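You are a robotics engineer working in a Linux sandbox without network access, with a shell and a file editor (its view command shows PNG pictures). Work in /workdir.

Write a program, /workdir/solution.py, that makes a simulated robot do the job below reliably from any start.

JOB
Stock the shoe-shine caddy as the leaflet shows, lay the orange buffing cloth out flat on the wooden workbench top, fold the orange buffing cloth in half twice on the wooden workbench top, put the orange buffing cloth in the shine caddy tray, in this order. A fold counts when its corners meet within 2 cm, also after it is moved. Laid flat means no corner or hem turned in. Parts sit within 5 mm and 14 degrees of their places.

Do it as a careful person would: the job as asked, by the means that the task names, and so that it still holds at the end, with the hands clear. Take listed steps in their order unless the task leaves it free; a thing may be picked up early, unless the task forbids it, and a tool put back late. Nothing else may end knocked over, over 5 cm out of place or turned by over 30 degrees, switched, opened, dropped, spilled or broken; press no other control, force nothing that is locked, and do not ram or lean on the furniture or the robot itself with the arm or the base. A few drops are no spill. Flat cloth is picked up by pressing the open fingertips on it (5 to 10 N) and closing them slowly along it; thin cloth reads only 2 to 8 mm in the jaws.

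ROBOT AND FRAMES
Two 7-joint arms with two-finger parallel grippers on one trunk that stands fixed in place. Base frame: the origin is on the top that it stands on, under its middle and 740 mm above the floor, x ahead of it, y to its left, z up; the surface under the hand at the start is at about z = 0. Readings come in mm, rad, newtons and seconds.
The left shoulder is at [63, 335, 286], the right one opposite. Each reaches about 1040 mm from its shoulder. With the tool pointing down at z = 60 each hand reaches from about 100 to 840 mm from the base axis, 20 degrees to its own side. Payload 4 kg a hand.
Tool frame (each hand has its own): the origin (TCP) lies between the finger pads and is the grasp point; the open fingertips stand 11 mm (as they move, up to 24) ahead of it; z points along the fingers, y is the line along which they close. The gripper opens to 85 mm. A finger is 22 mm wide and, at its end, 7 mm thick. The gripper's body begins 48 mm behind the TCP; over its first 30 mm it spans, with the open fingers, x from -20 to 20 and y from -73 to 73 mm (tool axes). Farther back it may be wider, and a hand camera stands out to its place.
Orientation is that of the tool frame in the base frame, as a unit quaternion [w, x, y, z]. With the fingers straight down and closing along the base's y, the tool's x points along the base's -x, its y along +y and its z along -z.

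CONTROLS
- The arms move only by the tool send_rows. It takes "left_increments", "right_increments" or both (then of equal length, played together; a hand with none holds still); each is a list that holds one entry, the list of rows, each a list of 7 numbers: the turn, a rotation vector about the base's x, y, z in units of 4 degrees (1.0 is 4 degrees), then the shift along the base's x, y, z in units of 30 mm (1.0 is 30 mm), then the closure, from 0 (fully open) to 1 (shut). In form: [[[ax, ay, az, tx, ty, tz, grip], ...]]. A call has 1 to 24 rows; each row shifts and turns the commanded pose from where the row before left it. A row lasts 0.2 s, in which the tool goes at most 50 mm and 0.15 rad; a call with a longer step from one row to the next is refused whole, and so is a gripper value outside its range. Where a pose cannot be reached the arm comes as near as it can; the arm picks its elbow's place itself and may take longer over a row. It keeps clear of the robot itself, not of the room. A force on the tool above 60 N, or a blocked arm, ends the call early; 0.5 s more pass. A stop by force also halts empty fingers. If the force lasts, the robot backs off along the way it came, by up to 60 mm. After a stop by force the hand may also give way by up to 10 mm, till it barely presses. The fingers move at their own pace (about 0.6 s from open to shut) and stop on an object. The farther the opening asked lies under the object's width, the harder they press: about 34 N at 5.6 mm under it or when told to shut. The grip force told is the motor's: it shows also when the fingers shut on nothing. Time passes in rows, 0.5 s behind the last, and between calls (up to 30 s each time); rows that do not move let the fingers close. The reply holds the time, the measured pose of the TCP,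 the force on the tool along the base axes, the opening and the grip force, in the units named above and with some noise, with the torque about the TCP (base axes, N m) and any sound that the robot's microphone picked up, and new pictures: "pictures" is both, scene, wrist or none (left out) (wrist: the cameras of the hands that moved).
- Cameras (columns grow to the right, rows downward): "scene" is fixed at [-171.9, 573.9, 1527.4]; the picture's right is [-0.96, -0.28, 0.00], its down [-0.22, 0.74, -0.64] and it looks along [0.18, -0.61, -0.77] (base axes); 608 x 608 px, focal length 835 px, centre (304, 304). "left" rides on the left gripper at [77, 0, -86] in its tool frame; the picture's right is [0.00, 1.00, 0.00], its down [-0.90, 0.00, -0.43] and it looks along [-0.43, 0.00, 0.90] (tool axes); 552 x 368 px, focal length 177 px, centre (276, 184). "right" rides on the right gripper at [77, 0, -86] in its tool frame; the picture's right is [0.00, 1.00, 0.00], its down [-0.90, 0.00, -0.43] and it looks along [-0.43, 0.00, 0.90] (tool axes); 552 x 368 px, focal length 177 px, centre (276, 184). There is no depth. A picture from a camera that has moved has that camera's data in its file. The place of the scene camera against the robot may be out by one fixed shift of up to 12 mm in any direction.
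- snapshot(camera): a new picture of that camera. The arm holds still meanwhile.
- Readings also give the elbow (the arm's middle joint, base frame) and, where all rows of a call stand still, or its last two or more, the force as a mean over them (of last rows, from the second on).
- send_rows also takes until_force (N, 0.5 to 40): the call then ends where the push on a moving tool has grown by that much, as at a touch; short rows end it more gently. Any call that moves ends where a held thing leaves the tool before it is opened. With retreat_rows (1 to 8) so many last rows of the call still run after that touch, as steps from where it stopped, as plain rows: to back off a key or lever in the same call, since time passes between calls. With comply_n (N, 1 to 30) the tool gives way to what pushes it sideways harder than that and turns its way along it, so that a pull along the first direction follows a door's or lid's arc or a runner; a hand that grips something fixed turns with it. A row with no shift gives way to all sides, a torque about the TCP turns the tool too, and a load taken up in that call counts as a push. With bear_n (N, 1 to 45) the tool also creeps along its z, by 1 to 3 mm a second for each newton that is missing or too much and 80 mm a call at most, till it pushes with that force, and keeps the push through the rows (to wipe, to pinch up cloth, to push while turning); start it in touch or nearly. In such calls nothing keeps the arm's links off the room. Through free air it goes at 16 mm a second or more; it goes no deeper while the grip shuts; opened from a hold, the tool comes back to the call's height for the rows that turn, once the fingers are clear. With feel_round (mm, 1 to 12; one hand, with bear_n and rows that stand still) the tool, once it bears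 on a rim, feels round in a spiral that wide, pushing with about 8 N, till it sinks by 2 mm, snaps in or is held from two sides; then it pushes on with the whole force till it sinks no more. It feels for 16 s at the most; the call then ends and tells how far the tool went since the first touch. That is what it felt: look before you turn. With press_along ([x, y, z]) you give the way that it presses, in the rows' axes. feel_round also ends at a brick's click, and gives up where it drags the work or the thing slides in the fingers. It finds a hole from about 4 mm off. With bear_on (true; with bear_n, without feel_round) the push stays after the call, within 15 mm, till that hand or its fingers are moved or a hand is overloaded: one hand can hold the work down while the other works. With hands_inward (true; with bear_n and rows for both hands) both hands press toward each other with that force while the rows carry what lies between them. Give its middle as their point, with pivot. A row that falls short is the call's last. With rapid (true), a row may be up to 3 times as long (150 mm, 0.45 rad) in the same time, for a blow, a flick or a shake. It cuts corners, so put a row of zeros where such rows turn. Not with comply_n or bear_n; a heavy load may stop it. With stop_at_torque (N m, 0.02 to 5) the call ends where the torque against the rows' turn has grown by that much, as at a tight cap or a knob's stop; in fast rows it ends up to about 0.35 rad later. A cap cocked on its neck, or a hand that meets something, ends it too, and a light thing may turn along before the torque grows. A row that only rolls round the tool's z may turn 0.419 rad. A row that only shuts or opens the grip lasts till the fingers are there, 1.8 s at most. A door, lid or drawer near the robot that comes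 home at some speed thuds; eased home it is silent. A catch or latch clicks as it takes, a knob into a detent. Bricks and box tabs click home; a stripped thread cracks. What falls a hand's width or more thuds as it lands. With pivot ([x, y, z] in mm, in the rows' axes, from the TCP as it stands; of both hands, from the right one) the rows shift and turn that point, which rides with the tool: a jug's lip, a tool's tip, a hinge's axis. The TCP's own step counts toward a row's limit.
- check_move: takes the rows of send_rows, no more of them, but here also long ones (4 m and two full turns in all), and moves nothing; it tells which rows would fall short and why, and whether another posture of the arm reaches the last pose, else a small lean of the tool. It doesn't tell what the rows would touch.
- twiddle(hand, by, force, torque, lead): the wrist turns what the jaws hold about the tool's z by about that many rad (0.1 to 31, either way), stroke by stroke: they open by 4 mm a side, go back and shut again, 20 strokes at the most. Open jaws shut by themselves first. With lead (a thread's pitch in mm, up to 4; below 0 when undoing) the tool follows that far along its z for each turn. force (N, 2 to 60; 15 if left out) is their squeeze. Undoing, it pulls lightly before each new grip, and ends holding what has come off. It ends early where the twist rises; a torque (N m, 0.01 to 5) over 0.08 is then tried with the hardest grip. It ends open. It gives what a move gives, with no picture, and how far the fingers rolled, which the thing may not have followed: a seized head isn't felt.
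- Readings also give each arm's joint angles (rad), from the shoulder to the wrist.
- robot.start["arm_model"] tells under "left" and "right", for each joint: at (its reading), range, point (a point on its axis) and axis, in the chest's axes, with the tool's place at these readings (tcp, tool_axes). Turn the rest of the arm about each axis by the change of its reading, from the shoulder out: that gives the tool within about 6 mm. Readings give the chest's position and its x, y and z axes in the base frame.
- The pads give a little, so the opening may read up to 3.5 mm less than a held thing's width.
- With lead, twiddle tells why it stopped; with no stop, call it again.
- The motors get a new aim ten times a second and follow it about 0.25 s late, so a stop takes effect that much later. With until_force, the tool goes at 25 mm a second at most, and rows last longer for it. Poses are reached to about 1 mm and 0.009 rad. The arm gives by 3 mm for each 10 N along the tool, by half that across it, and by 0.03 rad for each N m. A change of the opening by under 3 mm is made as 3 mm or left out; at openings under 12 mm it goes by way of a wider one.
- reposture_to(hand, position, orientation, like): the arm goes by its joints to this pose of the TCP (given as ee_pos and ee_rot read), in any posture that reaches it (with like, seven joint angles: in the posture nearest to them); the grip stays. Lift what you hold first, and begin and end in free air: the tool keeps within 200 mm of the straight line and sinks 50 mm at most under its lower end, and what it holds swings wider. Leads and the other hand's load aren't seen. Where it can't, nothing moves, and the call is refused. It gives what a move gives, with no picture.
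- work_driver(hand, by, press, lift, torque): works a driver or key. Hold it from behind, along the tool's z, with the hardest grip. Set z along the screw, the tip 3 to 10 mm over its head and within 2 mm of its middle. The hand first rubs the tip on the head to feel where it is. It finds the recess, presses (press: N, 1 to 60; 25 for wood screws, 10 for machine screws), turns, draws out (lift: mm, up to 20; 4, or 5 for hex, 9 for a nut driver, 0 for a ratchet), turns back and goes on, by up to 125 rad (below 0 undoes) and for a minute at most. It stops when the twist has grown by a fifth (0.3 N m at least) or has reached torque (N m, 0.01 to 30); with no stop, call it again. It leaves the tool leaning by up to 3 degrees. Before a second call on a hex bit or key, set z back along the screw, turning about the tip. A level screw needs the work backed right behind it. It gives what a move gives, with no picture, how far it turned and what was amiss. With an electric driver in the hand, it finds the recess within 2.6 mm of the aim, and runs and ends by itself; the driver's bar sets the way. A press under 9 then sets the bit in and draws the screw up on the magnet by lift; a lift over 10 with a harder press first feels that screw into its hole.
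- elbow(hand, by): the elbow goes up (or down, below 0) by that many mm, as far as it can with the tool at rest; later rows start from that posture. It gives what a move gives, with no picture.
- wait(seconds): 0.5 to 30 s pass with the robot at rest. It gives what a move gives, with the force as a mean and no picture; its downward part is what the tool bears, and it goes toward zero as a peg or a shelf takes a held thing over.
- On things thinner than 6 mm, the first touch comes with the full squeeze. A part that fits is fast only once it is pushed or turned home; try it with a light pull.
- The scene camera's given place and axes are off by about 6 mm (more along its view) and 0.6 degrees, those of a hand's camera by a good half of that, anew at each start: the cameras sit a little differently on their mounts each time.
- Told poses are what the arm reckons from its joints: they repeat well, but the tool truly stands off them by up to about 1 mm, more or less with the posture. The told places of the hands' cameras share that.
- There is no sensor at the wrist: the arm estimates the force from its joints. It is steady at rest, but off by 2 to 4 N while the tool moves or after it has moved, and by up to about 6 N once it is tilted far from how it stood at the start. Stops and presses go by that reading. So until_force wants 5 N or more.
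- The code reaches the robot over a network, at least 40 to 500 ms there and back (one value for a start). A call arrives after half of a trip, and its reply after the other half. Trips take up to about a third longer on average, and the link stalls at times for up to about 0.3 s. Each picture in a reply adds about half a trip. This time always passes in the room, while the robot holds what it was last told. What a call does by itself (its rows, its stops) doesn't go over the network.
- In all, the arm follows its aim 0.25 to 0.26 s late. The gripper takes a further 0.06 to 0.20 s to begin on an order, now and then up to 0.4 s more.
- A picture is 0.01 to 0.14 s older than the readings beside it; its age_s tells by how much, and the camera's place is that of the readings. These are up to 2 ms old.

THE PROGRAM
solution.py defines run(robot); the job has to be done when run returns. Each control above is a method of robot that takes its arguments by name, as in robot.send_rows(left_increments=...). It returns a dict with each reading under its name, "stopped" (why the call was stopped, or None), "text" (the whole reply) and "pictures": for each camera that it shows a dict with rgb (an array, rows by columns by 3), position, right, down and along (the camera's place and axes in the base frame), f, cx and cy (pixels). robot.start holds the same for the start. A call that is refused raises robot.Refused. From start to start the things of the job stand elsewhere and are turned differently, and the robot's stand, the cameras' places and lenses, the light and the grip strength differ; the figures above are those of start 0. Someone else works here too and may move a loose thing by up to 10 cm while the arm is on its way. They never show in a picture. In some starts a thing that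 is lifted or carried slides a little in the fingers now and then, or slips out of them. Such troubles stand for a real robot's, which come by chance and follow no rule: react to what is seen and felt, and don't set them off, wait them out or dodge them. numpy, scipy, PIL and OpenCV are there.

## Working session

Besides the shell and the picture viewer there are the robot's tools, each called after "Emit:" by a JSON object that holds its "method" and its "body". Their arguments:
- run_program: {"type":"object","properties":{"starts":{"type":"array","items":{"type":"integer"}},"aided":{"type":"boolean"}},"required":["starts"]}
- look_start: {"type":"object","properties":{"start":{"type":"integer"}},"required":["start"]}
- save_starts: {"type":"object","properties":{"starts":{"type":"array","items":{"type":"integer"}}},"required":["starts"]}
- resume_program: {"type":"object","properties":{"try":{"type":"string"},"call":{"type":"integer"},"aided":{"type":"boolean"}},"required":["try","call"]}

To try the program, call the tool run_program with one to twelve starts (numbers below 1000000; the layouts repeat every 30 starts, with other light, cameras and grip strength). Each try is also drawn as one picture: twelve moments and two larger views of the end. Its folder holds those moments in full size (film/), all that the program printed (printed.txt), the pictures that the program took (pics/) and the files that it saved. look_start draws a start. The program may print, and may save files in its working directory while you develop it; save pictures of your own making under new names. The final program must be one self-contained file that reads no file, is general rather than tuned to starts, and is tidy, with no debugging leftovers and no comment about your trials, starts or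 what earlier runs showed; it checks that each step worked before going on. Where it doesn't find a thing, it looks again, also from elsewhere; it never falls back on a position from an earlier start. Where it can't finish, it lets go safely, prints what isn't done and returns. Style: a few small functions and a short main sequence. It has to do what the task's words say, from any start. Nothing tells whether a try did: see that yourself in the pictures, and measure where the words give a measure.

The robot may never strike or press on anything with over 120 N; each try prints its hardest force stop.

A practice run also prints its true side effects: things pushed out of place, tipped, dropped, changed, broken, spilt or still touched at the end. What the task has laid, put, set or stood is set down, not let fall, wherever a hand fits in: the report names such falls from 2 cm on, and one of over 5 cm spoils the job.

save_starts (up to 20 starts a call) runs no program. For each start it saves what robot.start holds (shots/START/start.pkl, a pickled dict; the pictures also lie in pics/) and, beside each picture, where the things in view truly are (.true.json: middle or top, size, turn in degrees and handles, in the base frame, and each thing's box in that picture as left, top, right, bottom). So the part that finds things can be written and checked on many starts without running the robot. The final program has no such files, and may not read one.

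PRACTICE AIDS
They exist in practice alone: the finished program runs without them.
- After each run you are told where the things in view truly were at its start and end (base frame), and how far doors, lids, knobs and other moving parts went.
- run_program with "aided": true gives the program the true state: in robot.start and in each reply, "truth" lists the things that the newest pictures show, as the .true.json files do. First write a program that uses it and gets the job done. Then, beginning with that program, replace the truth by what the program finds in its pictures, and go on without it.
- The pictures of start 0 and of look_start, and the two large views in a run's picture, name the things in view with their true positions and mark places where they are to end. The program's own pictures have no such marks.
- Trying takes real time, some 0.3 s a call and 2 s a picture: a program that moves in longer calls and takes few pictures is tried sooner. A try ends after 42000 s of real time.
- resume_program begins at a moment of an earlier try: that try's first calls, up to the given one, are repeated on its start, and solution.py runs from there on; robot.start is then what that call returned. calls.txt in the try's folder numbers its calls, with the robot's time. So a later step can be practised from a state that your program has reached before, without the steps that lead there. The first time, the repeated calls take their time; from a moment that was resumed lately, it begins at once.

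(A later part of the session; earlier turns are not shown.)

```bash
cd /workdir && cat dev/p5_cloth.py
```

```text
# ---------------------------------------------------------------- seeing the cloth

SHORT, LONG = 294.0, 315.0
CLOTH = (SHORT * LONG) ** 0.5
V = dict(depth=24, land=0, flipslant=2.36, bias=4, drag1=40, drag2=50, gap2=70, tray='corner', two=False)


def cloth_outline(view, bench):
    """The largest orange patch on the bench or in the tray, as evenly spaced points that run anticlockwise round it."""
    image = ((view.tones - bench.wood) @ np.float32([1, 0.6, 0, 0])) * view.free
    for z in (3, 24):
        orange = cv2.GaussianBlur(view.at(image, PLAN.points + UP * (z - 3)), (0, 0), 0.6) * bench.top
        mask = largest_patch(ndimage.binary_opening(orange > 0.3, iterations=6))
        if mask.sum() * PLAN.cell ** 2 < 0.05 * CLOTH ** 2:
            return None
        if not in_caddy(bench.caddy, PLAN.points[mask].mean(0)):
            break
    mask = largest_patch(ndimage.binary_opening(orange > (0.42 + z / 150) * np.median(orange[mask]), iterations=2))
    contour = max(cv2.findContours(mask.astype(np.uint8), cv2.RETR_EXTERNAL, cv2.CHAIN_APPROX_NONE)[0], key=len)
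    ring = PLAN.place(ndimage.gaussian_filter1d(contour[:, 0].astype(float), 1.0, axis=0, mode='wrap'))
    run = np.r_[0, np.cumsum(np.linalg.norm(np.roll(ring, -1, 0) - ring, axis=1))]
    even = np.arange(0, run[-1], 2.0)
    ring = np.stack([np.interp(even, run[:-1], ring[:, k], period=run[-1]) for k in range(3)], 1)
    return ring if area_of(ring) > 0 else ring[::-1]


def area_of(ring):
    return np.cross(ring, np.roll(ring, -1, 0))[:, 2].sum() / 2


def tips_of(ring):
    """The outline's points that stick out: the index of each, its inward bearing and its odds of being a corner."""
    def opening(near, far):
        ahead, behind = np.roll(ring, -far, 0) - np.roll(ring, -near, 0), np.roll(ring, far, 0) - np.roll(ring, near, 0)
        return np.arctan2(np.cross(ahead, behind)[:, 2], dot(ahead, behind)) % (2 * np.pi), ahead

    sharp, (wide, ahead) = opening(0, 12)[0], opening(4, 16)
    odds = 2.5 - 1.6 * np.maximum(sharp, 1.6) + 0.3 * np.exp(-((wide - np.pi / 2) / 0.4) ** 2)
    picks = np.flatnonzero((sharp == ndimage.minimum_filter1d(sharp, 21, mode='wrap')) & (sharp < max(2.6, sharp.min() + 0.1)))
    return [(k, bearing(ahead[k]) + wide[k] / 2, odds[k]) for k in picks]


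def hem_odds(ring, first, last):
    """The log odds that two tips are the corners of one hem: best if they are sharp and a long straight edge joins them."""
    edge = min((np.roll(ring, -i, 0)[:(j - i) % len(ring) + 1] for i, j in permutations((first[0], last[0]))), key=len)
    length, bent = np.linalg.norm(edge[-1] - edge[0]), np.ptp(edge @ np.cross(UP, unit(edge[-1] - edge[0])))
    return first[2] + last[2] + min(length, 290) / 80 - max(length - LONG - 3, 0) / 10 - 0.9 * np.log(bent + 3) - 9 * (length < 160)


def side_of(ring, a, b, reach):
    """The straight line, as a point and a direction, that the outline follows from near a to near b."""
    way = unit(b - a)
    share, off = (ring - a) @ way / np.linalg.norm(b - a), (ring - a) @ np.cross(UP, way)
    near = ring[(abs(off) < reach) & (abs(share - 0.5) < 0.42)]
    if len(near) < 15:
        return a, way
    return near.mean(0), np.linalg.svd(near - near.mean(0), full_matrices=False)[2][0]


class Sheet:
    """The cloth's outline, with the four-sided figure that fits it and how far the two differ."""

    def __init__(self, ring):
        corners = np.array([at_height(p, 3) for p in cv2.boxPoints(cv2.minAreaRect(ring[:, :2].astype(np.float32)))])
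        corners = corners if area_of(corners) > 0 else corners[::-1]
        for reach in (30, 14, 8):
            sides = [side_of(ring, corners[k - 1], corners[k], reach) for k in range(4)]
            corners = np.array([p + d * np.cross(q - p, e)[2] / (np.cross(d, e)[2] + 1e-9)
                                for (p, d), (q, e) in zip(sides, sides[1:] + sides[:1])])
        edges = np.roll(corners, -1, 0) - corners
        self.ring, self.corners, self.middle = ring, corners, ring.mean(0)
        self.share, self.sides = area_of(ring) / CLOTH ** 2, np.linalg.norm(edges, axis=1)
        self.blunt = np.linalg.norm(ring - corners[:, None], axis=-1).min(1)
        off = abs(np.cross(unit(edges), ring[:, None] - corners)[..., 2])
        self.ragged = np.array([off[off.argmin(1) == k, k].max(initial=0) for k in range(4)])
        self.lacking = min(np.tile([SHORT, LONG], 2) - self.sides, np.tile([LONG, SHORT], 2) - self.sides, key=np.linalg.norm)

    def is_whole(self, lacking, blunt):
        """Whether the outline is that of the whole cloth, with no side shorter and no corner blunter than that."""
        return self.lacking.max() < lacking and self.lacking.min() > -25 and max(*self.blunt, *self.ragged) < blunt

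    def side(self, k):
        return self.corners[[k, (k + 1) % 4]]

    def edge(self, way):
        """The two ends of the side that faces that way."""
        return self.side(((self.corners + np.roll(self.corners, -1, 0)) @ way).argmax())


def find_cloth(hands, bench, guess, height=440):
    """Looks down on the cloth from over its middle."""
    left, right = hands
    stand_by(left)
    others = [bench.middle + bench.caddy.axes @ [u, v, 0] for u, v in ((0, 0), (0, -200), (300, -200))]
    for _ in range(6):
        out = unit((guess - right.shoulder) * [1, 1, 0])
        swing(right, *right.eased(at_height(guess - 60 * out, height), pointing(bearing(-out)), bench.solids + [left.at_rest()])[:2])
        ring = cloth_outline(right.look(), bench)
        if ring is not None and np.linalg.norm((ring.mean(0) - guess)[:2]) < 70:
            return Sheet(ring)
        if ring is None and not others:
            break
        guess = others.pop(0) if ring is None else ring.mean(0)
    raise Unfinished('the cloth is not to be seen')


# ---------------------------------------------------------------- carrying the cloth

class Pinch:
    """A place to pinch: the point, the bearing of the ridge into the cloth and the opening to start from.

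    Slant is the angle between the ridge and the cloth's trail when it is laid; leeway lists other turns that will do.
    """

    def __init__(self, edge, inward, inset, gap, slant=np.pi / 2, leeway=()):
        self.point = at_height(edge, 1) + inset * heading(inward)
        self.inward, self.gap, self.slant, self.turns = inward, gap, slant, np.r_[0, leeway]


class Carry:
    """A way to move the cloth: each hand's poses, from over its pinch, through the pinch, along its track."""

    def __init__(self, merit, *holds):
        self.merit, self.gap = merit, holds[0][1].gap
        self.poses = {hand: (pos, rot) for hand, _, pos, rot in holds}
        self.lane, self.slack, self.pressed = None, 0, False

    def at(self, k, up=0.0):
        return {hand: (pos[k] + UP * up, rot[k]) for hand, (pos, rot) in self.poses.items()}

    def rest(self, first):
        return [self.at(k) for k in range(first, len(next(iter(self.poses.values()))[0]))]

    def widen(self, by, first):
        (a, _), (b, _) = self.poses.values()
        step = unit((a - b)[first:] * [1, 1, 0]) * by / 2
        a[first:] += step
        b[first:] -= step


def pinch_poses(hand, pinch, yaws, solids):
    """For each yaw, the best pose in which the fingertips stand on the cloth, and its merit."""
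    pitches = np.array([0, 0.2, -0.2, 0.4, -0.4, 0.6, -0.6])
    rot = pointing(yaws[:, None], pitches)
    pos = pinch.point - tip_ahead(pinch.gap) * rot[..., 2] + times(11 * abs(np.sin(pitches)) + 1, UP)
    room = np.min([hand.room(pos + UP * up, rot, pinch.gap, solids) for up in (0, 80)], axis=0)
    merit = np.where(room > 6, np.minimum(room, 25) - 50 * abs(pitches), -np.inf)
    best = np.arange(len(yaws)), merit.argmax(1)
    return pos[best], rot[best], merit[best]


def holds_for(hand, pinch, track, solids, other=None):
    """A hand's best ways to pinch and then to follow a track (points, turns of the cloth there).

    Other is the pinch and the track of the other hand, to which this one leaves room.
    """
    turns = np.tile(pinch.turns, 2)
    yaws = pinch.inward + turns + np.repeat([0, np.pi], len(pinch.turns))
    beside = [Solid(other[0].point + UP * 230, [60, 0, 170])] if other else []
    pos, rot, merit = pinch_poses(hand, pinch, yaws, solids + beside)
    kept = merit > -np.inf
    yaws, pos, rot, merit = yaws[kept], pos[kept], rot[kept], (merit - 25 * abs(turns))[kept]
    if not kept.any():
        return pos, rot, merit
    points, others = (np.r_[[at_height(job[0].point, HOVER)], job[1][0]] for job in ((pinch, track), other or (pinch, track)))
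    beside = [Solid(others[:, None, None] + UP * 230, [60, 0, 170])] if other else []
    way = hand.eased(points, pointing(yaws[:, None] + np.r_[0, track[1]]), solids + beside, tip_ahead(0), 20)
    pos, rot, room = np.insert(way[0], 1, pos, axis=1), np.insert(way[1], 1, rot, axis=1), way[2].min(1)
    unwinds = abs(np.diff(hand.posture(pos, rot)[1][..., 6])).max(1) > np.pi
    leaning = np.arccos(-rot[..., 2, 2].clip(-1, 1))
    merit = np.where((room > 5) & ~unwinds, merit + np.minimum(room, 25) - 20 * (leaning.mean(1) + leaning[:, -1]), -np.inf)
    best = [k for k in np.argsort(-merit)[:4] if merit[k] > -np.inf]
    return pos[best], rot[best], merit[best]


def carries_for(hands, pinches, tracks, solids):
    """The ways in which one hand for each pinch can take it along its track."""
    jobs, found, gap = list(zip(pinches, tracks)), [], pinches[0].gap
    if len(jobs) == 1:
        return [Carry(merit, (hand, pinches[0], pos, rot)) for hand in hands for pos, rot, merit in zip(
            *holds_for(hand, *jobs[0], solids + [other.at_rest() for other in hands if other is not hand]))]
    for first, second in (hands, hands[::-1]):
        if unit(first.shoulder - second.shoulder) @ unit(tracks[0][0][-1] - tracks[1][0][-1]) < -0.3:
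            continue
        a = holds_for(first, *jobs[0], solids, jobs[1])
        b = holds_for(second, *jobs[1], solids, jobs[0]) if len(a[2]) else a
        if len(b[2]):
            room = apart(first.balls(a[0][:, None], a[1][:, None], gap), second.balls(b[0], b[1], gap)).min(-1)
            merit = a[2][:, None] + b[2] + 0.6 * np.minimum(room, 70)
            i, j = np.unravel_index(np.where(room > 15, merit, -np.inf).argmax(), merit.shape)
            if room[i, j] > 15:
                found.append(Carry(merit[i, j], (first, pinches[0], a[0][i], a[1][i]), (second, pinches[1], b[0][j], b[1][j])))
    return found


def touches_for(hands, pinches, solids):
    return carries_for(hands, pinches, [(pinch.point[None] + 60 * UP, [0]) for pinch in pinches], solids)


def lanes_on(bench, ahead, turns, shifts=(0, -50, 50)):
    """Places to lay cloth, as (merit, frame): it is drawn in along the frame's x and its held edge ends at the origin."""
    return [(-abs(by) / 5, Frame(*(bench.middle + ahead * heading(yaw) + by * bench.caddy.axes[:, 1])[:2], yaw))
            for yaw in bench.caddy.yaw + np.radians(turns) for by in shifts]


def trailing(hang, drag, drop=12):
    """The way, in a lane's frame, that lays hanging cloth out flat. Its hem touches down at a glancing angle."""
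    path = [[-hang - 90, 0, hang + 14], [-0.95 * hang - 15, 0, 0.92 * hang - 6], [-0.5 * hang - 15, 0, 0.45 * hang], [-25, 0, 28]]
    return np.r_[np.subtract(path, [drag, 0, 0]), [[0, 0, drop]]]


def tracks_to(lane, pinches, laying, span):
    """How the pinches, the left one first, lift the cloth and lay it in the lane; and how far it swings."""
    laying, left, right = lane.world(laying), pinches[0].point, pinches[-1].point
    middle, over, high = at_height((left + right) / 2, 0), at_height(laying[0], 0), UP * (laying[0, 2] + 10)
    centres = np.r_[[middle + 40 * UP, middle + high, (middle + over) / 2 + high], laying]
    shares, tracks = np.interp(np.arange(len(centres)), [1, 3], [0, 1]), []
    widths = np.interp(np.arange(len(centres)), [0, 2], [np.linalg.norm(left - right), span])
    swung = wrapped(lane.yaw + np.pi / 2 - bearing(left - right)) if len(pinches) == 2 else 0
    for side, pinch in zip((1, -1), pinches):
        turned = swung + wrapped(lane.yaw + np.pi + side * pinch.slant - pinch.inward - swung)
        across = heading(lane.yaw + np.pi / 2 + (shares - 1) * swung)
        tracks.append((centres + side * times(widths / 2, across), shares * turned))
    return tracks, swung


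def carries_to(lanes, hands, pinches, laying, bench, narrower=0):
    """The ways to lay the cloth in these lanes. Of two pinches, the first ends on the left."""
    found, span = [], np.linalg.norm(pinches[0].point - pinches[-1].point) - narrower
    for merit, lane in lanes:
        tracks, swung = tracks_to(lane, pinches, laying, span)
        for carry in carries_for(hands, pinches, tracks, bench.solids) if abs(swung) < 2.2 else []:
            carry.merit, carry.lane = carry.merit + merit - 8 * abs(tracks[0][1][-1]), lane
            found.append(carry)
    return found


def get_ready(hands, carries):
    """Takes the hands over the pinches of the best carry that the arms can follow, and returns it."""
    for carry in sorted(carries, key=lambda carry: -carry.merit)[:4]:
        if all(swing(hand, *carry.at(0)[hand]) if hand in carry.poses else stand_by(hand) for hand in hands[::-1]) and can_move(*carry.rest(1)):
            return carry
        stand_by(hands[0])
    return None


def holds_cloth(hand):
    return hand.opening == 0 and 0.6 < hand.gap < 25


def press_on(carry, force=8):
    """Sets the fingertips on the cloth. Returns whether they got there."""
    for hand in carry.poses:
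        hand.opening = carry.gap
    return move(carry.at(1, up=80), carry.at(1, up=25), carry.at(1, up=10), carry.at(1, up=4)) and grip(list(carry.poses), carry.gap, rows=4, bear_n=force)


def pinch_up(carry):
    """Presses the open fingertips on the cloth, shuts them and lifts a little."""
    if press_on(carry):
        grip(list(carry.poses), 0, int(carry.gap / 6), bear_n=8)
        move(carry.at(1, up=15), step=10)


def tauten(carry, slack):
    """Draws the hands apart till the cloth between them is straight, and widens the rest of the carry to match."""
    a, b = carry.poses
    way, before = unit((a.pos - b.pos) * [1, 1, 0]), a.force - b.force
    move({a: (a.pos + way * slack / 2, a.rot), b: (b.pos - way * slack / 2, b.rot)}, step=2.5, until_force=7)
    pull = max(0.0, (before - a.force + b.force) @ way / 2)
    carry.widen((a.pos - b.pos - carry.at(5)[a][0] + carry.at(5)[b][0]) @ way - 0.6 * pull, 5)


def lay_down(carry):
    """Pinches the cloth, lifts it, lets it come to rest, lays it and lets go. Returns whether it stayed in hand."""
    hands = list(carry.poses)
    pinch_up(carry)
    note('carry', carry)
    done = all(holds_cloth(hand) for hand in hands) and move(*carry.rest(2)[:4], step=28)
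    for hand in hands * done:
        hand.raise_elbow()
    if done and carry.slack:
        tauten(carry, carry.slack)
    done = done and move(*[carry.at(5)] * 6)
    note('hang', carry)
    done = done and move(*carry.rest(6), step=16)
    if not done and any(holds_cloth(hand) and hand.pos[2] > 70 for hand in hands):
        move(*carry.rest(2)[-2:], step=24)
    note('laid', carry)
    if done and carry.pressed:
        move(carry.at(-1, up=-6)) and grip(hands, 0, rows=4, bear_n=6) and grip(hands, 52, rows=8, bear_n=6)
    grip(hands, max(hands[0].opening, 40), 3)
    shift(hands, UP * 36, step=12)
    note('open', carry)
    return done


# ---------------------------------------------------------------- spreading, folding and putting away

def spreads(hands, bench, sheet, held, flip):
    """The ways to hang the cloth up by two likely corners, other than those last held, and lay it out, perhaps flipped."""
    def worth(pair):
        again = sum(np.linalg.norm((ring[tip[0]] - point)[:2]) < 60 for tip in pair for point in held)
        return 100 * (hem_odds(ring, *pair) - 0.3 * again ** 2)

    ring, found = sheet.ring, []
    for pair in sorted(combinations(tips_of(ring), 2), key=worth, reverse=True)[:4]:
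        if worth(pair) < -170 or found and worth(pair) + 150 < max(carry.merit for carry in found):
            break
        depth = V['depth'] if sheet.share > 0.75 else 26
        pinches = [Pinch(ring[k], inward, depth, 44, V['flipslant'] if flip else np.pi / 4, (-0.5, 0.5)) for k, inward, _ in pair]
        across = pinches[0].point - pinches[1].point
        if (np.cross(across, heading(pair[0][1]) + heading(pair[1][1]))[2] > 0) == flip:
            pinches.reverse()
        span = np.linalg.norm(across)
        laying = trailing(280, 0, 22 if flip else 14)
        land = 0 if flip or sheet.share < 0.6 else V['land']
        if land == 1:
            laying = np.r_[laying[:-1], [[10, 0, 30], [0, 0, 10]]]
        for carry in carries_to(lanes_on(bench, 130, (90, -90)), hands, pinches, laying, bench, max(span - 238, 0)):
            carry.merit, carry.slack, carry.pressed = carry.merit + worth(pair), 300 - min(span, 238), land == 2
            carry.info = dict(flip=flip, land=land, depth=depth, odds=round(worth(pair) / 100, 1), slant=pinches[0].slant)
            if land == 1:
                carry.widen(-12, -1)
            found.append(carry)
    return found


def drags(hands, bench, sheet, held):
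    """The ways to lift a heap by a likely corner, best the one that trailed farthest, and to trail it out."""
    def worth(tip):
        return 100 * tip[2] + min((np.linalg.norm(ring[tip[0]] - point) for point in held), default=0) / 2

    ring, found = sheet.ring, []
    path = np.array([[-380, 0, 390], [-330, 0, 350], [-200, 0, 200], [-30, 0, 30], [0, 0, 14]])
    for tip in sorted(tips_of(ring), key=worth, reverse=True)[:4]:
        pinch = Pinch(ring[tip[0]], tip[1], 28, 44, 0, (-0.8, 0.8))
        pinch.point[2] += 18 * in_caddy(bench.caddy, pinch.point)
        for carry in carries_to(lanes_on(bench, 160, (90, -90)), hands, [pinch], path, bench):
            carry.merit += worth(tip)
            found.append(carry)
    return found


def wipe(hands, bench, sheet, k):
    """Pins the cloth near a corner with one fingertip and wipes the corner out flat with the other."""
    corner, flap = sheet.corners[k], np.clip(sheet.blunt[k], 24, 34)
    edge = sheet.ring[np.linalg.norm(sheet.ring - corner, axis=1).argmin()]
    inward = unit(sheet.middle - corner)
    inward = unit(edge - corner) if (edge - corner) @ inward > 10 else inward
    gap = min(2 * flap + 24, 82)
    carry = get_ready(hands, touches_for(hands, [Pinch(edge + (flap + 24 - gap / 2) * inward, bearing(inward) + np.pi / 2, 0, gap)], bench.solids))
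    if carry:
        (hand, (pos, rot)), = carry.at(1).items()
        gaps = np.linspace(0, gap, 15)
        way = [(pos + inward * (gap - now) / 2 + (tip_ahead(gap) - tip_ahead(now)) * rot[:, 2], rot) for now in gaps]
        carry.gap, carry.poses[hand][0][1] = 0, way[0][0]
        note('wipe', corner, inward, hand, 0)
        if press_on(carry, 6):
            note('wipe', corner, inward, hand, 1)
            send({hand: [(pos + hand.pos - way[0][0], rot) for pos, rot in way[1:]]}, {hand: gaps[1:]}, bear_n=6)
        shift([hand], UP * 30, step=10)
        note('wipe', corner, inward, hand, 2)
    rise(hands, bench.solids)


def tug(hands, bench, a, b):
    """Presses the shut fingertips on the two ends of a hem and strokes outward, which draws its pleats out."""
    along = unit(b - a)
    for inset in (18, 55, 95):
        spots = [Pinch(corner + inset * np.cross(UP, along), bearing(way), 24, 0, leeway=np.array([1, -1, 2]) * np.pi / 4)
                 for corner, way in ((a, along), (b, -along))]
        carry = get_ready(hands, touches_for(hands, spots, bench.solids))
        if carry:
            break
    if carry and press_on(carry, 6):
        move({hand: (hand.pos - 16 * heading(spot.inward), hand.rot) for hand, spot in zip(carry.poses, spots)}, step=3, bear_n=5)
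        shift(hands, UP * 30, step=8)
    rise(hands, bench.solids)


def smooth(hands, bench, sheet, held):
    """Wipes out the corners and tugs the hems of a cloth that lies nearly flat."""
    for first in (True, False):
        rough = [k for k in range(4) if sheet.blunt[k] > 10 or first and max(sheet.lacking[[k - 1, k]]) > 15 and any(
            np.linalg.norm(sheet.corners[k] - point) < 70 for point in held)]
        if rough and sheet.is_whole(70, 45) and (first or sheet.share > before + 0.01):
            before = sheet.share
            for k in rough:
                wipe(hands, bench, sheet, k)
            sheet = find_cloth(hands, bench, sheet.middle)
            note('flat', sheet, 'w')
        else:
            break
    for _ in range(3):
        if sheet.is_whole(8, 12) or not sheet.is_whole(35, 14):
            break
        k, before = sheet.lacking.argmax(), sheet.lacking.sum()
        tug(hands, bench, *sheet.side(k))
        sheet = find_cloth(hands, bench, sheet.middle)
        note('flat', sheet, 't')
        if sheet.lacking.sum() > before - 4:
            break
    return sheet


def flatten(hands, bench, sheet):
    """Spreads and smooths the cloth till its outline is that of the whole square."""
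    held, flip = [], False
    for _ in range(30):
        if sheet.is_whole(10, 12):
            return sheet
        flip = not flip and sheet.is_whole(50, 35)
        carry = (sheet.share > 0.28 and get_ready(hands, spreads(hands, bench, sheet, held, flip))
                 or get_ready(hands, drags(hands, bench, sheet, held)))
        if not carry:
            raise Unfinished('no edge of the cloth is within reach')
        done = lay_down(carry)
        held = [pos for pos, _ in carry.at(-1 if done else 1).values()]
        rise(hands, bench.solids)
        sheet = find_cloth(hands, bench, carry.lane.world([-CLOTH / 2, 0, 0]) if done else sheet.middle)
        note('flat', sheet, ('d', 'F' if flip else 's')[len(held) - 1] if done else 'x')
        sheet = smooth(hands, bench, sheet, held)
    raise Unfinished('the cloth does not lie flat')


def carried(hands, bench, carries):
    """Makes the best of these carries. Returns its lane, or None if the cloth did not get there."""
    carry = get_ready(hands, carries)
    done = carry and lay_down(carry)
    rise(hands, bench.solids)
    return carry.lane if done else None


def first_folds(hands, bench, sheet):
    """The ways to lift the flat cloth by the ends of its middle line and lay it doubled."""
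    found = []
    for merit, lane in lanes_on(bench, 75, (90, -90)):
        (ahead_right, ahead_left), (back_left, back_right) = sheet.edge(lane.axes[:, 0]), sheet.edge(-lane.axes[:, 0])
        back = (back_left + back_right - ahead_left - ahead_right) / 2
        left, right = (np.mean(ends, axis=0) + V['bias'] * unit(back) for ends in ((ahead_left, back_left), (ahead_right, back_right)))
        pinches = [Pinch(left, bearing(right - left), 14, 36), Pinch(right, bearing(left - right), 14, 36)]
        found += carries_to([(merit, lane)], hands, pinches, trailing(np.linalg.norm(back) / 2 - 14, V['drag1']), bench)
    return found


def second_folds(hands, bench, sheet, to_crease):
    """The ways to raise a ridge through both layers across the middle of the strip, lift it and lay it."""
    crease, hems = sheet.edge(to_crease), sheet.edge(-to_crease)
    along = (crease[1] - crease[0] + hems[0] - hems[1]) / 2
    crease, hems, gap = crease.mean(0), hems.mean(0), V['gap2']
    lanes, laying = lanes_on(bench, 100, (0, 180)), trailing(np.linalg.norm(along) / 2 - gap / 2 + 6, V['drag2'])
    if V['two']:
        found = [c for o in (1, -1) for c in carries_to(lanes_on(bench, 75, (0, 180, 90, -90)), hands, [Pinch(crease, bearing(hems - crease), 15, gap), Pinch(hems, bearing(crease - hems), 22, gap)][::o], laying, bench)]
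        if found: return found
    return [carry for side in (1, -1) for carry in carries_to(
        lanes, hands, [Pinch(0.42 * crease + 0.58 * hems, bearing(along) + side * np.pi / 2, 0, gap)], laying, bench)]


def stowings(hands, bench, sheet, to_corners, to_crease):
    """The ways to take the folded cloth by its stack of corners and draw it over the rim into the tray."""
    corner, tray = sheet.corners[(sheet.corners @ to_corners).argmax()], bench.caddy.world([0, 36, 0])
    pinch, ahead, turns, hang = Pinch(corner, bearing(sheet.middle - corner), 32, 66, 0), 85, (45, -45, 135, -135), 185
    if V['tray'] == 'crease':
        a, b = sorted(sheet.edge(to_crease), key=lambda end: -end @ to_corners)
        pinch, ahead, turns, hang = Pinch(0.56 * a + 0.44 * b, bearing(sheet.middle - (a + b) / 2), 20, 76, 0), 62, (0, 90, -90, 180), 130
    lanes = [(0, Frame(*(tray + ahead * heading(yaw))[:2], yaw)) for yaw in bench.caddy.yaw + np.radians(turns)]
    path = np.array([[-hang - 25, 0, hang + 55], [-hang + 10, 0, hang + 2], [-0.45 * hang, 0, 0.45 * hang + 18], [-22, 0, 50], [0, 0, 32]])
    return carries_to(lanes, hands, [pinch], path, bench)
```

```bash
cd /workdir && cat dev/p2_arm.py dev/ed.py
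```

```text
# ---------------------------------------------------------------- arms

HOVER = 310.0
RESTS = {'left': (60, 15, 430, 0.6), 'right': (290, -480, 390, 2.5)}
LEANS = np.r_[[0 * UP], 0.22 * heading(np.arange(6) * np.pi / 3), 0.46 * heading((np.arange(8) + 0.5) * np.pi / 4)]


class Unfinished(Exception):
    """A step of the job could not be done."""


def pointing(yaw, pitch=0.0):
    """Tool axes with the fingers down and the camera behind them as seen along yaw.

    A pitch above zero swings the fingers away from the camera's side.
    """
    return turn(times(yaw, UP)) @ turn(times(pitch, [0, -1, 0])) @ np.diag([-1.0, 1.0, -1.0])


def tip_ahead(gap):
    """How far the fingertips stand ahead of the TCP."""
    return 24 - 13 * (gap / OPEN) ** 2.4


def hand_balls(gap):
    """Balls (x, y, z, radius in the tool frame) that fill the hand."""
    finger = [(x, 3.5, z, 3.7) for x in (-7.5, 7.5) for z in (-3.7, -15)]
    finger += [(0, 7, -33, 12), (0, 13, -50, 15), (0, 11, -73, 20)]
    fingers = [(x, side * (gap / 2 + y), tip_ahead(gap) + z, r) for x, y, z, r in finger for side in (-1, 1)]
    body = [(0, 0, -88, 40), (0, 0, -130, 43), (0, 0, -190, 48), (0, 0, -250, 48), (0, 0, -HAND, 56), (50, 0, -105, 18),
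            (86, 0, -102, 26), (52, 26, -165, 27), (52, -26, -165, 27), (-48, 0, -118, 20)]
    return np.array(fingers + body, float)


class Hand:
    """One arm, with its latest readings. Methods that take a pose also take arrays of poses."""

    def __init__(self, robot, side):
        model = robot.start['arm_model'][side]
        self.robot, self.side, self.sense = robot, side, model['axis'][0][2]
        self.shoulder = robot.start['chest position'] + at_height(model['point'][0], 0)
        self.mount, self.rest = np.zeros(6), (np.array(RESTS[side][:3], float), pointing(RESTS[side][3]))
        self.read(robot.start)
        self.opening = OPEN

    def read(self, reply):
        self.pos = np.array(reply[self.side + '_ee_pos'], float)
        self.rot = Rotation.from_quat(np.roll(reply[self.side + '_ee_rot'], -1)).as_matrix()
        self.gap, self.force = reply[self.side + '_finger_gap'], np.array(reply[self.side + '_contact_force'], float)
        self.joints = reply[self.side + '_joint angles']

    def raise_elbow(self):
        """Brings an elbow that has strayed to the side back to the top."""
        if abs(self.joints[2]) > 0.22:
            with suppress(self.robot.Refused):
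                self.read(self.robot.elbow(hand=self.side, by=60))

    def look(self):
        return View(self.robot.snapshot(camera=self.side)['pictures'][self.side], self.pos, self.rot, self.gap, self.mount)

    def posture(self, pos, rot):
        """The elbow, the joint angles and the room left to the arm's limits, with the elbow at its highest."""
        out = pos - HAND * rot[..., 2] - self.shoulder
        span, azimuth = np.linalg.norm(out, axis=-1), bearing(out)
        shoulder = arccos(out[..., 2] / span) - arccos((UPPER_ARM ** 2 + span ** 2 - FOREARM ** 2) / (2 * UPPER_ARM * span))
        upper = times(np.sin(shoulder), heading(azimuth)) + times(np.cos(shoulder), UP)
        fore, across = unit(out - UPPER_ARM * upper), heading(azimuth + np.pi / 2)
        hinge = np.cross(fore, rot[..., 2])
        swivel = np.arctan2(dot(hinge, np.cross(across, fore)), dot(hinge, across))
        bend, twist = arccos(dot(fore, rot[..., 2])), np.arctan2(dot(hinge, rot[..., 0]), -dot(hinge, rot[..., 1]))
        inward, sideways = bend * np.cos(swivel), bend * np.sin(swivel)
        sideways = np.sign(sideways) * np.maximum(abs(sideways) - 0.3, 0)  # the elbow takes up a small sideways bend
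        flip = np.where(-inward > abs(sideways), -1, 1)
        roll = np.arctan2(flip * sideways, flip * inward)
        twist = wrapped(twist + swivel - roll)
        angles = np.min([2.04 - bend, 3.05 - abs(twist), shoulder + 0.45], axis=0)
        joints = [azimuth, shoulder, 0 * span, arccos(dot(upper, fore)), roll, flip * bend, twist]
        return self.shoulder + UPPER_ARM * upper, np.stack(joints, -1), np.min([span - 243, 730 - span, 150 * angles], axis=0)

    def balls(self, pos, rot, gap):
        """The centres and the radii of balls that fill the hand and the arm."""
        hand, elbow, wrist = hand_balls(gap), self.posture(pos, rot)[0], pos - HAND * rot[..., 2]
        arm = [wrist + k / 4 * (elbow - wrist) for k in (1, 2, 3, 4)] + [elbow + k / 5 * (self.shoulder - elbow) for k in (1, 2, 3)]
        centres = hand[:, :3] @ np.swapaxes(rot, -1, -2) + pos[..., None, :]
        return np.concatenate([centres, np.stack(arm, -2)], -2), np.r_[hand[:, 3], [56] * len(arm)]

    def room(self, pos, rot, gap, solids):
        """The least room that a pose leaves, to the arm's limits or to the solids."""
        return np.minimum(self.posture(pos, rot)[2], clearance(*self.balls(pos, rot, gap), solids))

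    def eased(self, point, rot, solids, ahead=0.0, gap=OPEN):
        """The pose that puts the place so far ahead of the TCP on the point, leant to gain room; and that room."""
        rots = turn(LEANS) @ rot[..., None, :, :]
        room = self.room(point[..., None, :] - ahead * rots[..., 2], rots, gap, solids)
        best = (np.minimum(room, 25) - 20 * np.linalg.norm(LEANS, axis=1)).argmax(-1)[..., None]
        rot = np.take_along_axis(rots, best[..., None, None], -3)[..., 0, :, :]
        return point - ahead * rot[..., 2], rot, np.take_along_axis(room, best, -1)[..., 0]

    def at_rest(self):
        return Solid(self.rest[0] + 180 * UP, [85, 0, 205])

    def way(self, start, goal, shares):
        """Poses on the straight way; the turn about the vertical goes the way round that the wrist can follow."""
        ends = []
        for pos, rot in (start, goal):
            lean = unit(np.cross(-UP, rot[:, 2])) * arccos(-rot[2, 2])
            about = np.pi + self.posture(pos, rot)[1][[0, 6]].sum()
            ends.append(np.r_[pos, lean, about + wrapped(bearing(-turn(-lean) @ rot[:, 0]) - about)])
        states = ends[0] + np.outer(shares, ends[1] - ends[0])
        return list(zip(states[:, :3], turn(states[:, 3:6]) @ pointing(states[:, 6])))


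def rows_for(paths, openings):
    return {hand.side + '_increments': [[
        [*np.degrees(between(a[1], b[1])) / 4, *(b[0] - a[0]) / 30, float(np.clip(1 - opening / OPEN, 0, 1))]
        for a, b, opening in zip([(hand.pos, hand.rot)] + path, path, openings[hand])]] for hand, path in paths.items()}


def send(paths, openings, **options):
    """Plays one pose and one opening a row. Returns False if the hands did not get to the end."""
    hands = list(paths)
    for first in range(0, len(paths[hands[0]]), 24):
        part, opening = ({hand: rows[hand][first:first + 24] for hand in hands} for rows in (paths, openings))
        reply = hands[0].robot.send_rows(**rows_for(part, opening), **options)
        for hand in hands:
            hand.read(reply)
            hand.opening = opening[hand][-1]
        if reply['stopped'] or any(np.linalg.norm(hand.pos - part[hand][-1][0]) > 12
                                   or np.linalg.norm(between(hand.rot, part[hand][-1][1])) > 0.09 for hand in hands):
            return False
    return True


def paths_through(goals, step, angle):
    paths = {hand: [(hand.pos, hand.rot)] for hand in goals[0]}
    for goal in goals:
        rows = 1
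        for hand, path in paths.items():
            fine = hand.way(path[-1], goal[hand], np.linspace(0, 1, 11))
            rows = max(rows, np.linalg.norm(fine[-1][0] - fine[0][0]) / step,
                       10 * max(np.linalg.norm(between(a[1], b[1])) for a, b in zip(fine, fine[1:])) / angle)
        for hand, path in paths.items():
            path += hand.way(path[-1], goal[hand], np.linspace(0, 1, int(np.ceil(rows)) + 1)[1:])
    return {hand: path[1:] for hand, path in paths.items()}


def move(*goals, step=42, angle=0.125, **options):
    """Takes the hands through the goals, each a dict of hand to pose. Returns whether they got there."""
    paths = paths_through(goals, step, angle)
    return send(paths, {hand: [hand.opening] * len(path) for hand, path in paths.items()}, **options)


def can_move(*goals):
    paths = paths_through(goals, 1000, 1.5)
    robot = next(iter(paths)).robot
    try:
        reply = robot.check_move(**rows_for(paths, {hand: [hand.opening] * len(path) for hand, path in paths.items()}))
    except robot.Refused:
        return False
    return 'would fall short' not in reply['text']


def grip(hands, opening, rows=1, **options):
    """Brings the fingers to an opening."""
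    return send({hand: [(hand.pos, hand.rot)] * rows for hand in hands},
                {hand: np.linspace(hand.opening, opening, rows + 1)[1:] for hand in hands}, **options)


def shift(hands, by, **options):
    return move({hand: (hand.pos + by, hand.rot) for hand in hands}, **options)


def rise(hands, solids):
    low = [hand for hand in hands if hand.pos[2] < HOVER - 10]
    return not low or move({hand: hand.eased(at_height(hand.pos, HOVER), hand.rot, solids, gap=hand.opening)[:2] for hand in low})


def swing(hand, pos, rot):
    """Goes to a pose high over the bench and takes up the posture with the elbow at its highest."""
    like = hand.posture(pos, rot)[1] * np.where(np.arange(7) % 2, 1, hand.sense)
    try:
        hand.read(hand.robot.reposture_to(hand=hand.side, position=pos.tolist(), like=like.tolist(),
                                          orientation=np.roll(Rotation.from_matrix(rot).as_quat(), 1).tolist()))
    except hand.robot.Refused:
        return can_move({hand: (pos, rot)}) and move({hand: (pos, rot)})
    return np.linalg.norm(hand.pos - pos) < 6


def stand_by(hand):
    """Takes a hand out of the way, to its own side."""
    return np.linalg.norm(hand.pos - hand.rest[0]) < 20 or swing(hand, *hand.rest)


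def poses_along(hand, poses):
    """The places and the axes of the tool at short steps along a way."""
    steps = [step for a, b in zip(poses, poses[1:]) for step in hand.way(a, b, np.linspace(0, 1, 13))]
    return tuple(np.array(values) for values in zip(*steps))


def travel(hand, pose, solids, high=False):
    """Takes a hand to a pose, over whatever stands between. By the high way the arm also takes up its best posture."""
    for up in () if high else (0, 60, 130):
        way = [(at_height(pos, max(hand.pos[2], pose[0][2]) + up), rot) for pos, rot in ((hand.pos, hand.rot), pose)]
        goals = [{hand: step} for step in way + [pose]]
        if hand.room(*poses_along(hand, way), hand.opening, solids).min() > 12 and can_move(*goals):
            return move(*goals)
    over = [hand.eased(at_height(pos, max(pos[2], HOVER)), rot, solids)[:2] for pos, rot in ((hand.pos, hand.rot), pose)]
    return move({hand: over[0]}) and swing(hand, *over[1]) and move({hand: pose})


def look_from(hand, point, yaw, solids, high=False):
    hand.opening = OPEN
    travel(hand, hand.eased(point, pointing(yaw), solids)[:2], solids, high)
    return hand.look()


class Solid:
    """A box, or a cylinder about its own z whose half sizes are (radius, 0, half its length)."""

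    def __init__(self, centre, half, axes=np.eye(3)):
        self.centre, self.half, self.axes = np.array(centre, float), np.array(half, float), axes

    def distance(self, points):
        x, y, z = np.abs(np.tensordot(self.axes, points - self.centre, (0, -1)))
        x, y = (np.hypot(x, y), 0 * y - 1e3) if self.half[1] == 0 else (x, y)
        x, y, z = x - self.half[0], y - self.half[1], z - self.half[2]
        outside = np.sqrt(np.maximum(x, 0) ** 2 + np.maximum(y, 0) ** 2 + np.maximum(z, 0) ** 2)
        return outside + np.minimum(np.maximum(np.maximum(x, y), z), 0)


def clearance(centres, radii, solids):
    return np.min([(solid.distance(centres) - radii).min(-1) for solid in solids], axis=0)


def apart(a, b):
    """The room between two arms, each given by its balls."""
    (centres_a, radii_a), (centres_b, radii_b) = ((centres[..., radii > 10, :], radii[radii > 10]) for centres, radii in (a, b))
    distance = np.linalg.norm(centres_a[..., None, :] - centres_b[..., None, :, :], axis=-1)
    return (distance - radii_a[:, None] - radii_b).min((-1, -2))


def robot_solids(hands):
    """The mast between the arms, and the arms' pedestals."""
    mast = [Solid([0, 0, 48], [50, 0, 48]), Solid([-18, 0, 106], [88, 30, 16]),
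            Solid([-106, 0, 500], [20, 0, 410], turn([0, -0.265, 0]))]
    return mast + [Solid(at_height(hand.shoulder, 170), [48, 0, 170]) for hand in hands]
import re
class F:
    def __init__(s,p): s.p='/workdir/dev/'+p+'.py';s.s=open(s.p).read()
    def sub(s,name,new,kind='def'):
        m=re.search(r'^%s %s[(:].*?(?=^\n\n|\Z)'%(kind,name),s.s,re.S|re.M);assert m,name
        s.s=s.s[:m.start()]+new.lstrip('\n')+s.s[m.end()+(0 if new else 2):]
    def rep(s,a,b,n=1):
        assert s.s.count(a)==n,(a,s.s.count(a));s.s=s.s.replace(a,b)
    def __enter__(s): return s
    def __exit__(s,t,*a):
        if t is None: open(s.p,'w').write(s.s)
```

```bash
cd /workdir && cat dev/x_spy.py dev/x_note.py dev/x_cloth.py dev/t_f.py dev/t_mock.py dev/mkc.sh dev/mk.sh dev/x_stock.py
```

```text
# ---- dev only: truth bookkeeping, logging
import pickle, sys
LOG = open('log.txt', 'w', buffering=1); CALLS = open('moves.txt', 'w', buffering=1); SPY = []; DATA = []; LIMIT = [1300]
def log(*a): print(*a, file=LOG); print('#', *a, file=CALLS)
def r0(x): return np.round(np.asarray(x, float)).astype(int).tolist()
def r1(x): return np.round(np.asarray(x, float), 1).tolist()
class Spy:
    def __init__(s, robot):
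        s.r = robot; s.start = robot.start; s.Refused = robot.Refused; s.T = {}; s.t = 0; s.n = 0; s.note(robot.start); SPY.append(s)
    def note(s, rep):
        for t in rep.get('truth') or []: s.T[t['name']] = t
        s.t = rep.get('time_s', s.t); s.last = rep
        for l in rep['text'].split('\n'):
            if l and not l.startswith(('time_s', 'left_', 'right_', 'chest', 'taken', 'left joints', 'right joints', 'stops so far', 'hardest press')) and 'changed by as much' not in l and 'every row' not in l:
                log('  !', s.t, l.replace('out of reach, approached as far as the arm can', 'short')[:170])
        return rep
    def __getattr__(s, name):
        def call(**k):
            try: rep = s.note(getattr(s.r, name)(**k))
            except s.Refused as e: log('  ! refused', name, str(e)[:150]); raise
            if s.t > LIMIT[0]: LIMIT[0] = 1e9; raise Unfinished('dev time limit')
            s.n += 1; f = sys._getframe(1); who = []
            while f and len(who) < 2:
                if f.f_code.co_name not in ('send', 'move', 'grip', 'shift', '<listcomp>', '<genexpr>'): who.append(f.f_code.co_name)
                f = f.f_back
            hs = [h for h in ('left', 'right') if (h + '_increments' in k or k.get('hand') == h) and h + '_ee_pos' in rep]
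            print(s.n, s.t, '<'.join(who), name[:4], {a: b for a, b in k.items() if np.isscalar(b) and a != 'hand'} or '', 'STOP' if rep.get('stopped') else '',
                  *[f"{h[0]}{r1(rep[h + '_ee_pos'])} F{r0(rep[h + '_contact_force'])} g{rep[h + '_finger_gap']} q{r1(rep[h + '_joint angles'])}" for h in hs], file=CALLS)
            return rep
        return call
TRUE = dict(zip([k.name for k in KINDS], ('black polish tin', 'tan polish tin', 'leather cream bottle', 'polish dauber')))
def part_error(p):
    if p is None: return None
    t = SPY[0].T.get(TRUE[p.kind.name]); c = p.at(p.kind.length / 2); tilt = round(float(np.degrees(arccos(p.axis[2]))))
    return (p.kind.name[:3], r1(c - t['centre']), tilt, t['tilt']) if t else (p.kind.name[:3], r0(c), tilt)
def note_stock(tag, *a):
    spy = SPY[0]
    if tag in ('parts', 'close', 'near', 'held'):
        log(tag, round(spy.t), *[part_error(p) for p in a[0]], r1(np.multiply(a[2:], 100)) or '')
        DATA.append(dict(tag=tag, t=spy.t, parts=[p and (p.kind.name, p.foot, p.axis) for p in a[0]], T=dict(spy.T), views=[(v.picture, v.pos, v.rot, v.gap) for v in a[1]]))
    elif tag == 'plan': log(' plan', round(spy.t), r0(np.degrees(a[0][:2])), a[0][2], 'take z', r1(a[1][1][:, 2]), 'give z', r1(a[2][1][:, 2]), 'y', r1(a[2][1][:, 1]), 'high', r0(a[3][0][0][2]))
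    else: log(' ', tag, round(spy.t), r1(a[0]))

NPIC = [0]; STAGE = ['flat']; CTX = {}
def spread_of(K): return round(max(np.linalg.norm(a - b) for a, b in combinations(K, 2)))
def true_cloth(): c = SPY[0].T['orange buffing cloth']; return c, np.array(c['own_corners'], float)
def keep(v): return (v.picture, v.pos, v.rot, v.gap)
def peek(tag, point, outward, z=55):
    hands, bench = CTX['hands'], CTX['bench']; r = hands[1]; r.opening = OPEN
    pos, rot, room = r.eased(at_height(point - 5 * outward, z), pointing(bearing(-outward), 0.5), bench.solids)
    if room > 5 and travel(r, (pos, rot), bench.solids):
        v = r.look(); DATA.append(dict(tag=tag, t=SPY[0].t, K=true_cloth()[1], views=[keep(v)]))
    rise([r], bench.solids)
def note(tag, x, *more):
    spy = SPY[0]
    if tag in ('parts', 'close', 'near', 'held', 'down', 'felt', 'plan'): return note_stock(tag, x, *more)
    if tag == 'leaflet':
        t = spy.T['caddy leaflet']; f = lambda F: (*r0(F.origin[:2]), r0(np.degrees(wrapped(F.yaw))))
        return log(tag, round(spy.t), 'seen', f(x), 'expected', f(more[0]), 'true', r0(t['centre'][:2]), t['yaw'])
    if tag == 'wipe':
        inward, h, n = more; v = h.look() if n else None; c, K = true_cloth(); j = np.linalg.norm(K - x, axis=1).argmin(); q = K[j] - at_height(x, 0)
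        DATA.append(dict(tag='wipe%d' % n, t=spy.t, K=K, corner=x, inward=inward, views=[keep(v)] if n else [])); CTX.setdefault('w', []).append(r0([q @ inward, q @ np.cross(UP, inward), q[2]]))
        if n == 2: log('  wipe', h.side[0], j, *CTX.pop('w'), 'gap', h.gap)
        return
    if isinstance(x, Carry):
        hs = list(x.poses); r = CTX['hands'][1]; see = tag != 'open' and (STAGE[0] != 'flat' or tag != 'carry' and CTX.get('share', 0) > 0.7); v = r.look() if see else None; c, K = true_cloth(); tips = np.array([h.pos + tip_ahead(h.gap) * h.rot[:, 2] for h in hs])
        DATA.append(dict(tag=tag, stage=STAGE[0], t=spy.t, K=K, open=c['lies_open'], tips=tips, gaps=[h.gap for h in hs], lane=[*x.lane.origin[:2], x.lane.yaw], V=dict(V), info=getattr(x, 'info', None), views=[keep(v)] if see else []))
        if tag == 'carry': log(f'  carry t{spy.t:.0f}', ''.join(h.side[0] for h in hs), 'lane', r0(CTX['bench'].caddy.local(x.lane.origin)[:2]), r0(np.degrees(wrapped(x.lane.yaw - CTX['bench'].caddy.yaw))), 'm', round(x.merit), *getattr(x, 'info', {}).values(), 'gaps', [h.gap for h in hs])
        return
    c, K = true_cloth(); NPIC[0] += 1; pic = spy.last['pictures']['right']; r = CTX['hands'][1]; W = View(pic, r.pos, r.rot, r.gap, r.mount)
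    DATA.append(dict(tag=tag, t=spy.t, K=K, ring=x.ring, open=c['lies_open'], top=c['top_z'], how=more[0] if tag == 'flat' else tag, V=dict(V), views=[keep(W)]))
    CTX['share'] = x.share; ctr = x.middle; n = 260; k = 1.9 if x.share > 0.35 or tag == 'flat' else 1.1
    I, J = np.meshgrid(np.arange(n), np.arange(n)); X = np.stack([(I - n / 2) * k, (n / 2 - J) * k, I * 0 + 20 * (tag == 'f3')], -1) @ CTX['bench'].caddy.axes.T + ctr
    im = sample(pic['rgb'], W.project(X))[:, :, ::-1].copy()
    for q in (K - ctr) @ CTX['bench'].caddy.axes: cv2.circle(im, (int(round(n / 2 + q[0] / k)), int(round(n / 2 - q[1] / k))), 2, (255, 0, 0), -1)
    cv2.putText(im, f'{NPIC[0]}{more[0] if tag == "flat" else tag} ' + (f'{c["lies_open"]}' if tag in ('flat', 'f1') else f'{spread_of(K)}'), (4, 252), 0, .7, (255, 255, 255), 2); cv2.imwrite(f'top_{NPIC[0]:02d}{tag}.png', im)
    t = f'{NPIC[0]} {more[0] if tag == "flat" else tag} t{spy.t:.0f} share {x.share:.2f} ' + (f'sides {r0(x.sides)} blunt {r0(x.blunt)} rag {x.ragged.max():.0f} ' if x.share > 0.8 or tag != 'flat' else '') + f'| open {c["lies_open"]} top {c["top_z"]:.0f}'
    if tag == 'flat': log(t, r0(np.linalg.norm(K - np.roll(K, -1, 0), axis=1)), r0(K[:, 2]) if x.share > 0.8 else '')
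    else: L = more[0].local(K); log(t, r0(L), 'spread', spread_of(K) if tag != 'f1' else sorted(round(np.linalg.norm(a - b)) for a, b in combinations(K, 2))[:2])
    vary()
def dump():
    if 'bench' in CTX: b = CTX['bench']; pickle.dump((DATA, CTX['hands'][1].mount, b.wood, [*b.caddy.origin[:2], b.caddy.yaw]), open('data.pkl', 'wb'))
def vary():
    c = lambda *a: a[CTX['rng'].integers(len(a))]
    V.update(depth=c(18, 25), land=c(0, 1, 2), flipslant=c(2.36, 1.57), bias=c(0, 4), gap2=c(56, 72), two=c(False, True), tray=c('corner', 'corner', 'crease'))
def run(robot):
    spy = Spy(robot); hands = [Hand(spy, s) for s in ('left', 'right')]
    try:
        bench = survey(hands); T = spy.T; CTX.update(hands=hands, bench=bench, rng=np.random.default_rng(abs(int(T['caddy leaflet']['centre'][0] + 7 * T['caddy leaflet']['centre'][1]))))
        bench.furnish(bench.leaflet, [Part(k, np.array(T[TRUE[k.name]]['centre']) - UP * k.length / 2, UP) for k in KINDS if TRUE[k.name] in T] + [Part(k, bench.caddy.world(k.well), UP) for k in KINDS])
        slide_leaflet(hands, bench, Frame(*bench.caddy.world([170, 345, 0])[:2], bench.caddy.yaw), 50)
        sheet = find_cloth(hands, bench, bench.middle - 220 * bench.caddy.axes[:, 1]); note('flat', sheet, 'h')
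        while True:
            STAGE[0] = 'flat'; sheet = flatten(hands, bench, sheet)
            STAGE[0] = 'f1'; first = carried(hands, bench, first_folds(hands, bench, sheet))
            sheet = find_cloth(hands, bench, first.world([-70, 0, 0]) if first else bench.middle, 330)
            if not first: continue
            note('f1', sheet, first)
            STAGE[0] = 'f2'; second = carried(hands, bench, second_folds(hands, bench, sheet, first.axes[:, 0]))
            sheet = find_cloth(hands, bench, second.world([-60, 0, 0]) if second else bench.middle, 310)
            if not second: continue
            note('f2', sheet, second); way = -unit(first.axes[:, 0] + second.axes[:, 0]); K = true_cloth()[1]
            if spread_of(K) > 60: continue
            way = unit(at_height(K.mean(0) - sheet.middle, 0)); peek('p2', K.mean(0), way)
            STAGE[0] = 'f3'; third = carried(hands, bench, stowings(hands, bench, sheet, way, second.axes[:, 0]))
            sheet = find_cloth(hands, bench, bench.caddy.world([0, 36, 0]) if third else sheet.middle, 330)
            if third: note('f3', sheet, bench.caddy)
    except Exception:
        import traceback; log(traceback.format_exc()[-300:])
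    dump()
from lib import *
import time
for n in (1,2):
    hands,bench=bench_of(n); bench.furnish(Frame(*bench.caddy.world([170,345,0])[:2],bench.caddy.yaw),[Part(k,bench.caddy.world(k.well),UP) for k in KINDS])
    d=lambda L:(int(round(np.degrees(wrapped(L.yaw-bench.caddy.yaw)))),r0(bench.caddy.local(L.world([-65,0,0])))[1])
    for m in 'MC':
        V['fold2']=m; V['low']=True; t=time.time(); lanes=fold_lanes(hands,bench); print(n,m,round(time.time()-t),[(d(L),round(x)) for x,L in lanes])
        for yaw,du,dv in ((0,0,0),(15,30,-30),(-20,-20,30),(0,40,-40)):
            F_=Frame(*(bench.middle+bench.caddy.axes@[du,dv,0])[:2],bench.caddy.yaw+np.radians(yaw)); c=F_.world([[-147,-157,3],[147,-157,3],[147,157,3],[-147,157,3]])
            ring=np.concatenate([np.linspace(c[k-1],c[k],150,endpoint=False) for k in range(4)]); t=time.time()
            cs=sorted(first_folds(hands,bench,Sheet(ring),lanes),key=lambda c:-c.merit); print('   ',yaw,du,dv,round(time.time()-t),len(cs),[(d(c.lane),round(c.merit)) for c in cs[:4]])
# smoke test with a scripted cloth: python3 dev/t_mock.py START
import sys
s=open('/workdir/solution.py').read()+'''
_find=find_cloth;_n=[0];_L=[None];_lay=lay_down
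def lay_down(c,*a):
    _L[0]=c.lane;return _lay(c,*a)
def _box(a,b,w):
    C=_L[0].world([[a,-w,3],[b,-w,3],[b,w,3],[a,w,3]]); SPY[0].r.T['orange buffing cloth']['own_corners']=[C[0].tolist()]*4;SPY[0].T['orange buffing cloth']['own_corners']=[C[0].tolist()]*4
    return Sheet(np.concatenate([np.linspace(C[k-1],C[k],120,endpoint=False) for k in range(4)]))
def find_cloth(h,b,g,*a):
    import time;_L[0]=_L[0] or Frame(*b.caddy.world([-370,140,0])[:2],b.caddy.yaw+1.5);s=_box(-150,0,80);_n[0]+=1;n=_n[0];print(n,STAGE,round(time.process_time()),end='; ')
    if n>11: raise Unfinished('end')
    if STAGE[0]=='f1': return _box(-135,15,150)
    if STAGE[0] in('f2','f3'): return _box(-125,20,72)
    return s if n==1 else _box(-260,0,80) if n==2 else _box(-260,17,140) if n==3 else _box(-278,17,140) if n==4 else _box(-298,17,140) if n==5 else _box(-298,17,147)
def survey(hands):
    T=SPY[0].T;v=[View(d['pic'],d['pos'],d['rot'] if np.shape(d['rot'])==(3,3) else Rotation.from_quat(np.roll(d['rot'],-1)).as_matrix(),85,np.zeros(6)) for d in SPY[0].r.D if d['side']=='right']
    F=lambda t:Frame(*t['centre'][:2],np.radians(t['yaw']))
    return Bench(hands,v,wood_tone(v),F(T['wooden shine caddy']),F(T['caddy leaflet']))
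_lf=look_for_leaflet
def look_for_leaflet(h,b,g): b.furnish(g,b.parts)
'''
open('/tmp/sol_t%s.py'%sys.argv[1],'w').write(s)
exec(open('/workdir/dev/mock.py').read().replace('/workdir/solution.py','/tmp/sol_t%s.py'%sys.argv[1]).replace('/tmp/mock','/tmp/mock'+sys.argv[1]))
print('\n'.join(l[:110] for l in open('log.txt').read().split('\n')))
cd /workdir/dev; ./mk.sh p0_head p1_view p2_arm p3_find p4_stock p4b_leaflet p5_cloth x_spy x_note x_cloth
#!/bin/bash
cd /workdir/dev; F=""; for f in "$@"; do F="$F $f.py"; done; cat $F > ../solution.py; python3 -m py_compile ../solution.py; date
note = note_stock
def run(robot):
    spy = Spy(robot); hands = [Hand(spy, s) for s in ('left', 'right')]; bench = None
    try:
        bench = survey(hands); T = spy.T
        e = lambda F, t: (r1(F.origin[:2] - t['centre'][:2]), r1(np.degrees(wrapped(F.yaw - np.radians(t['yaw'])))))
        if T: log('survey', spy.t, e(bench.caddy, T['wooden shine caddy']), e(bench.leaflet, T['caddy leaflet']), r1(hands[1].mount[:3]))
        for kind in KINDS: stock(hands[1], bench, kind)
        log('done', spy.t)
    except Exception:
        import traceback; log(traceback.format_exc()[-500:])
    if bench: pickle.dump((DATA, hands[1].mount, bench.wood, [*bench.caddy.origin[:2], bench.caddy.yaw]), open('data.pkl', 'wb'))
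```

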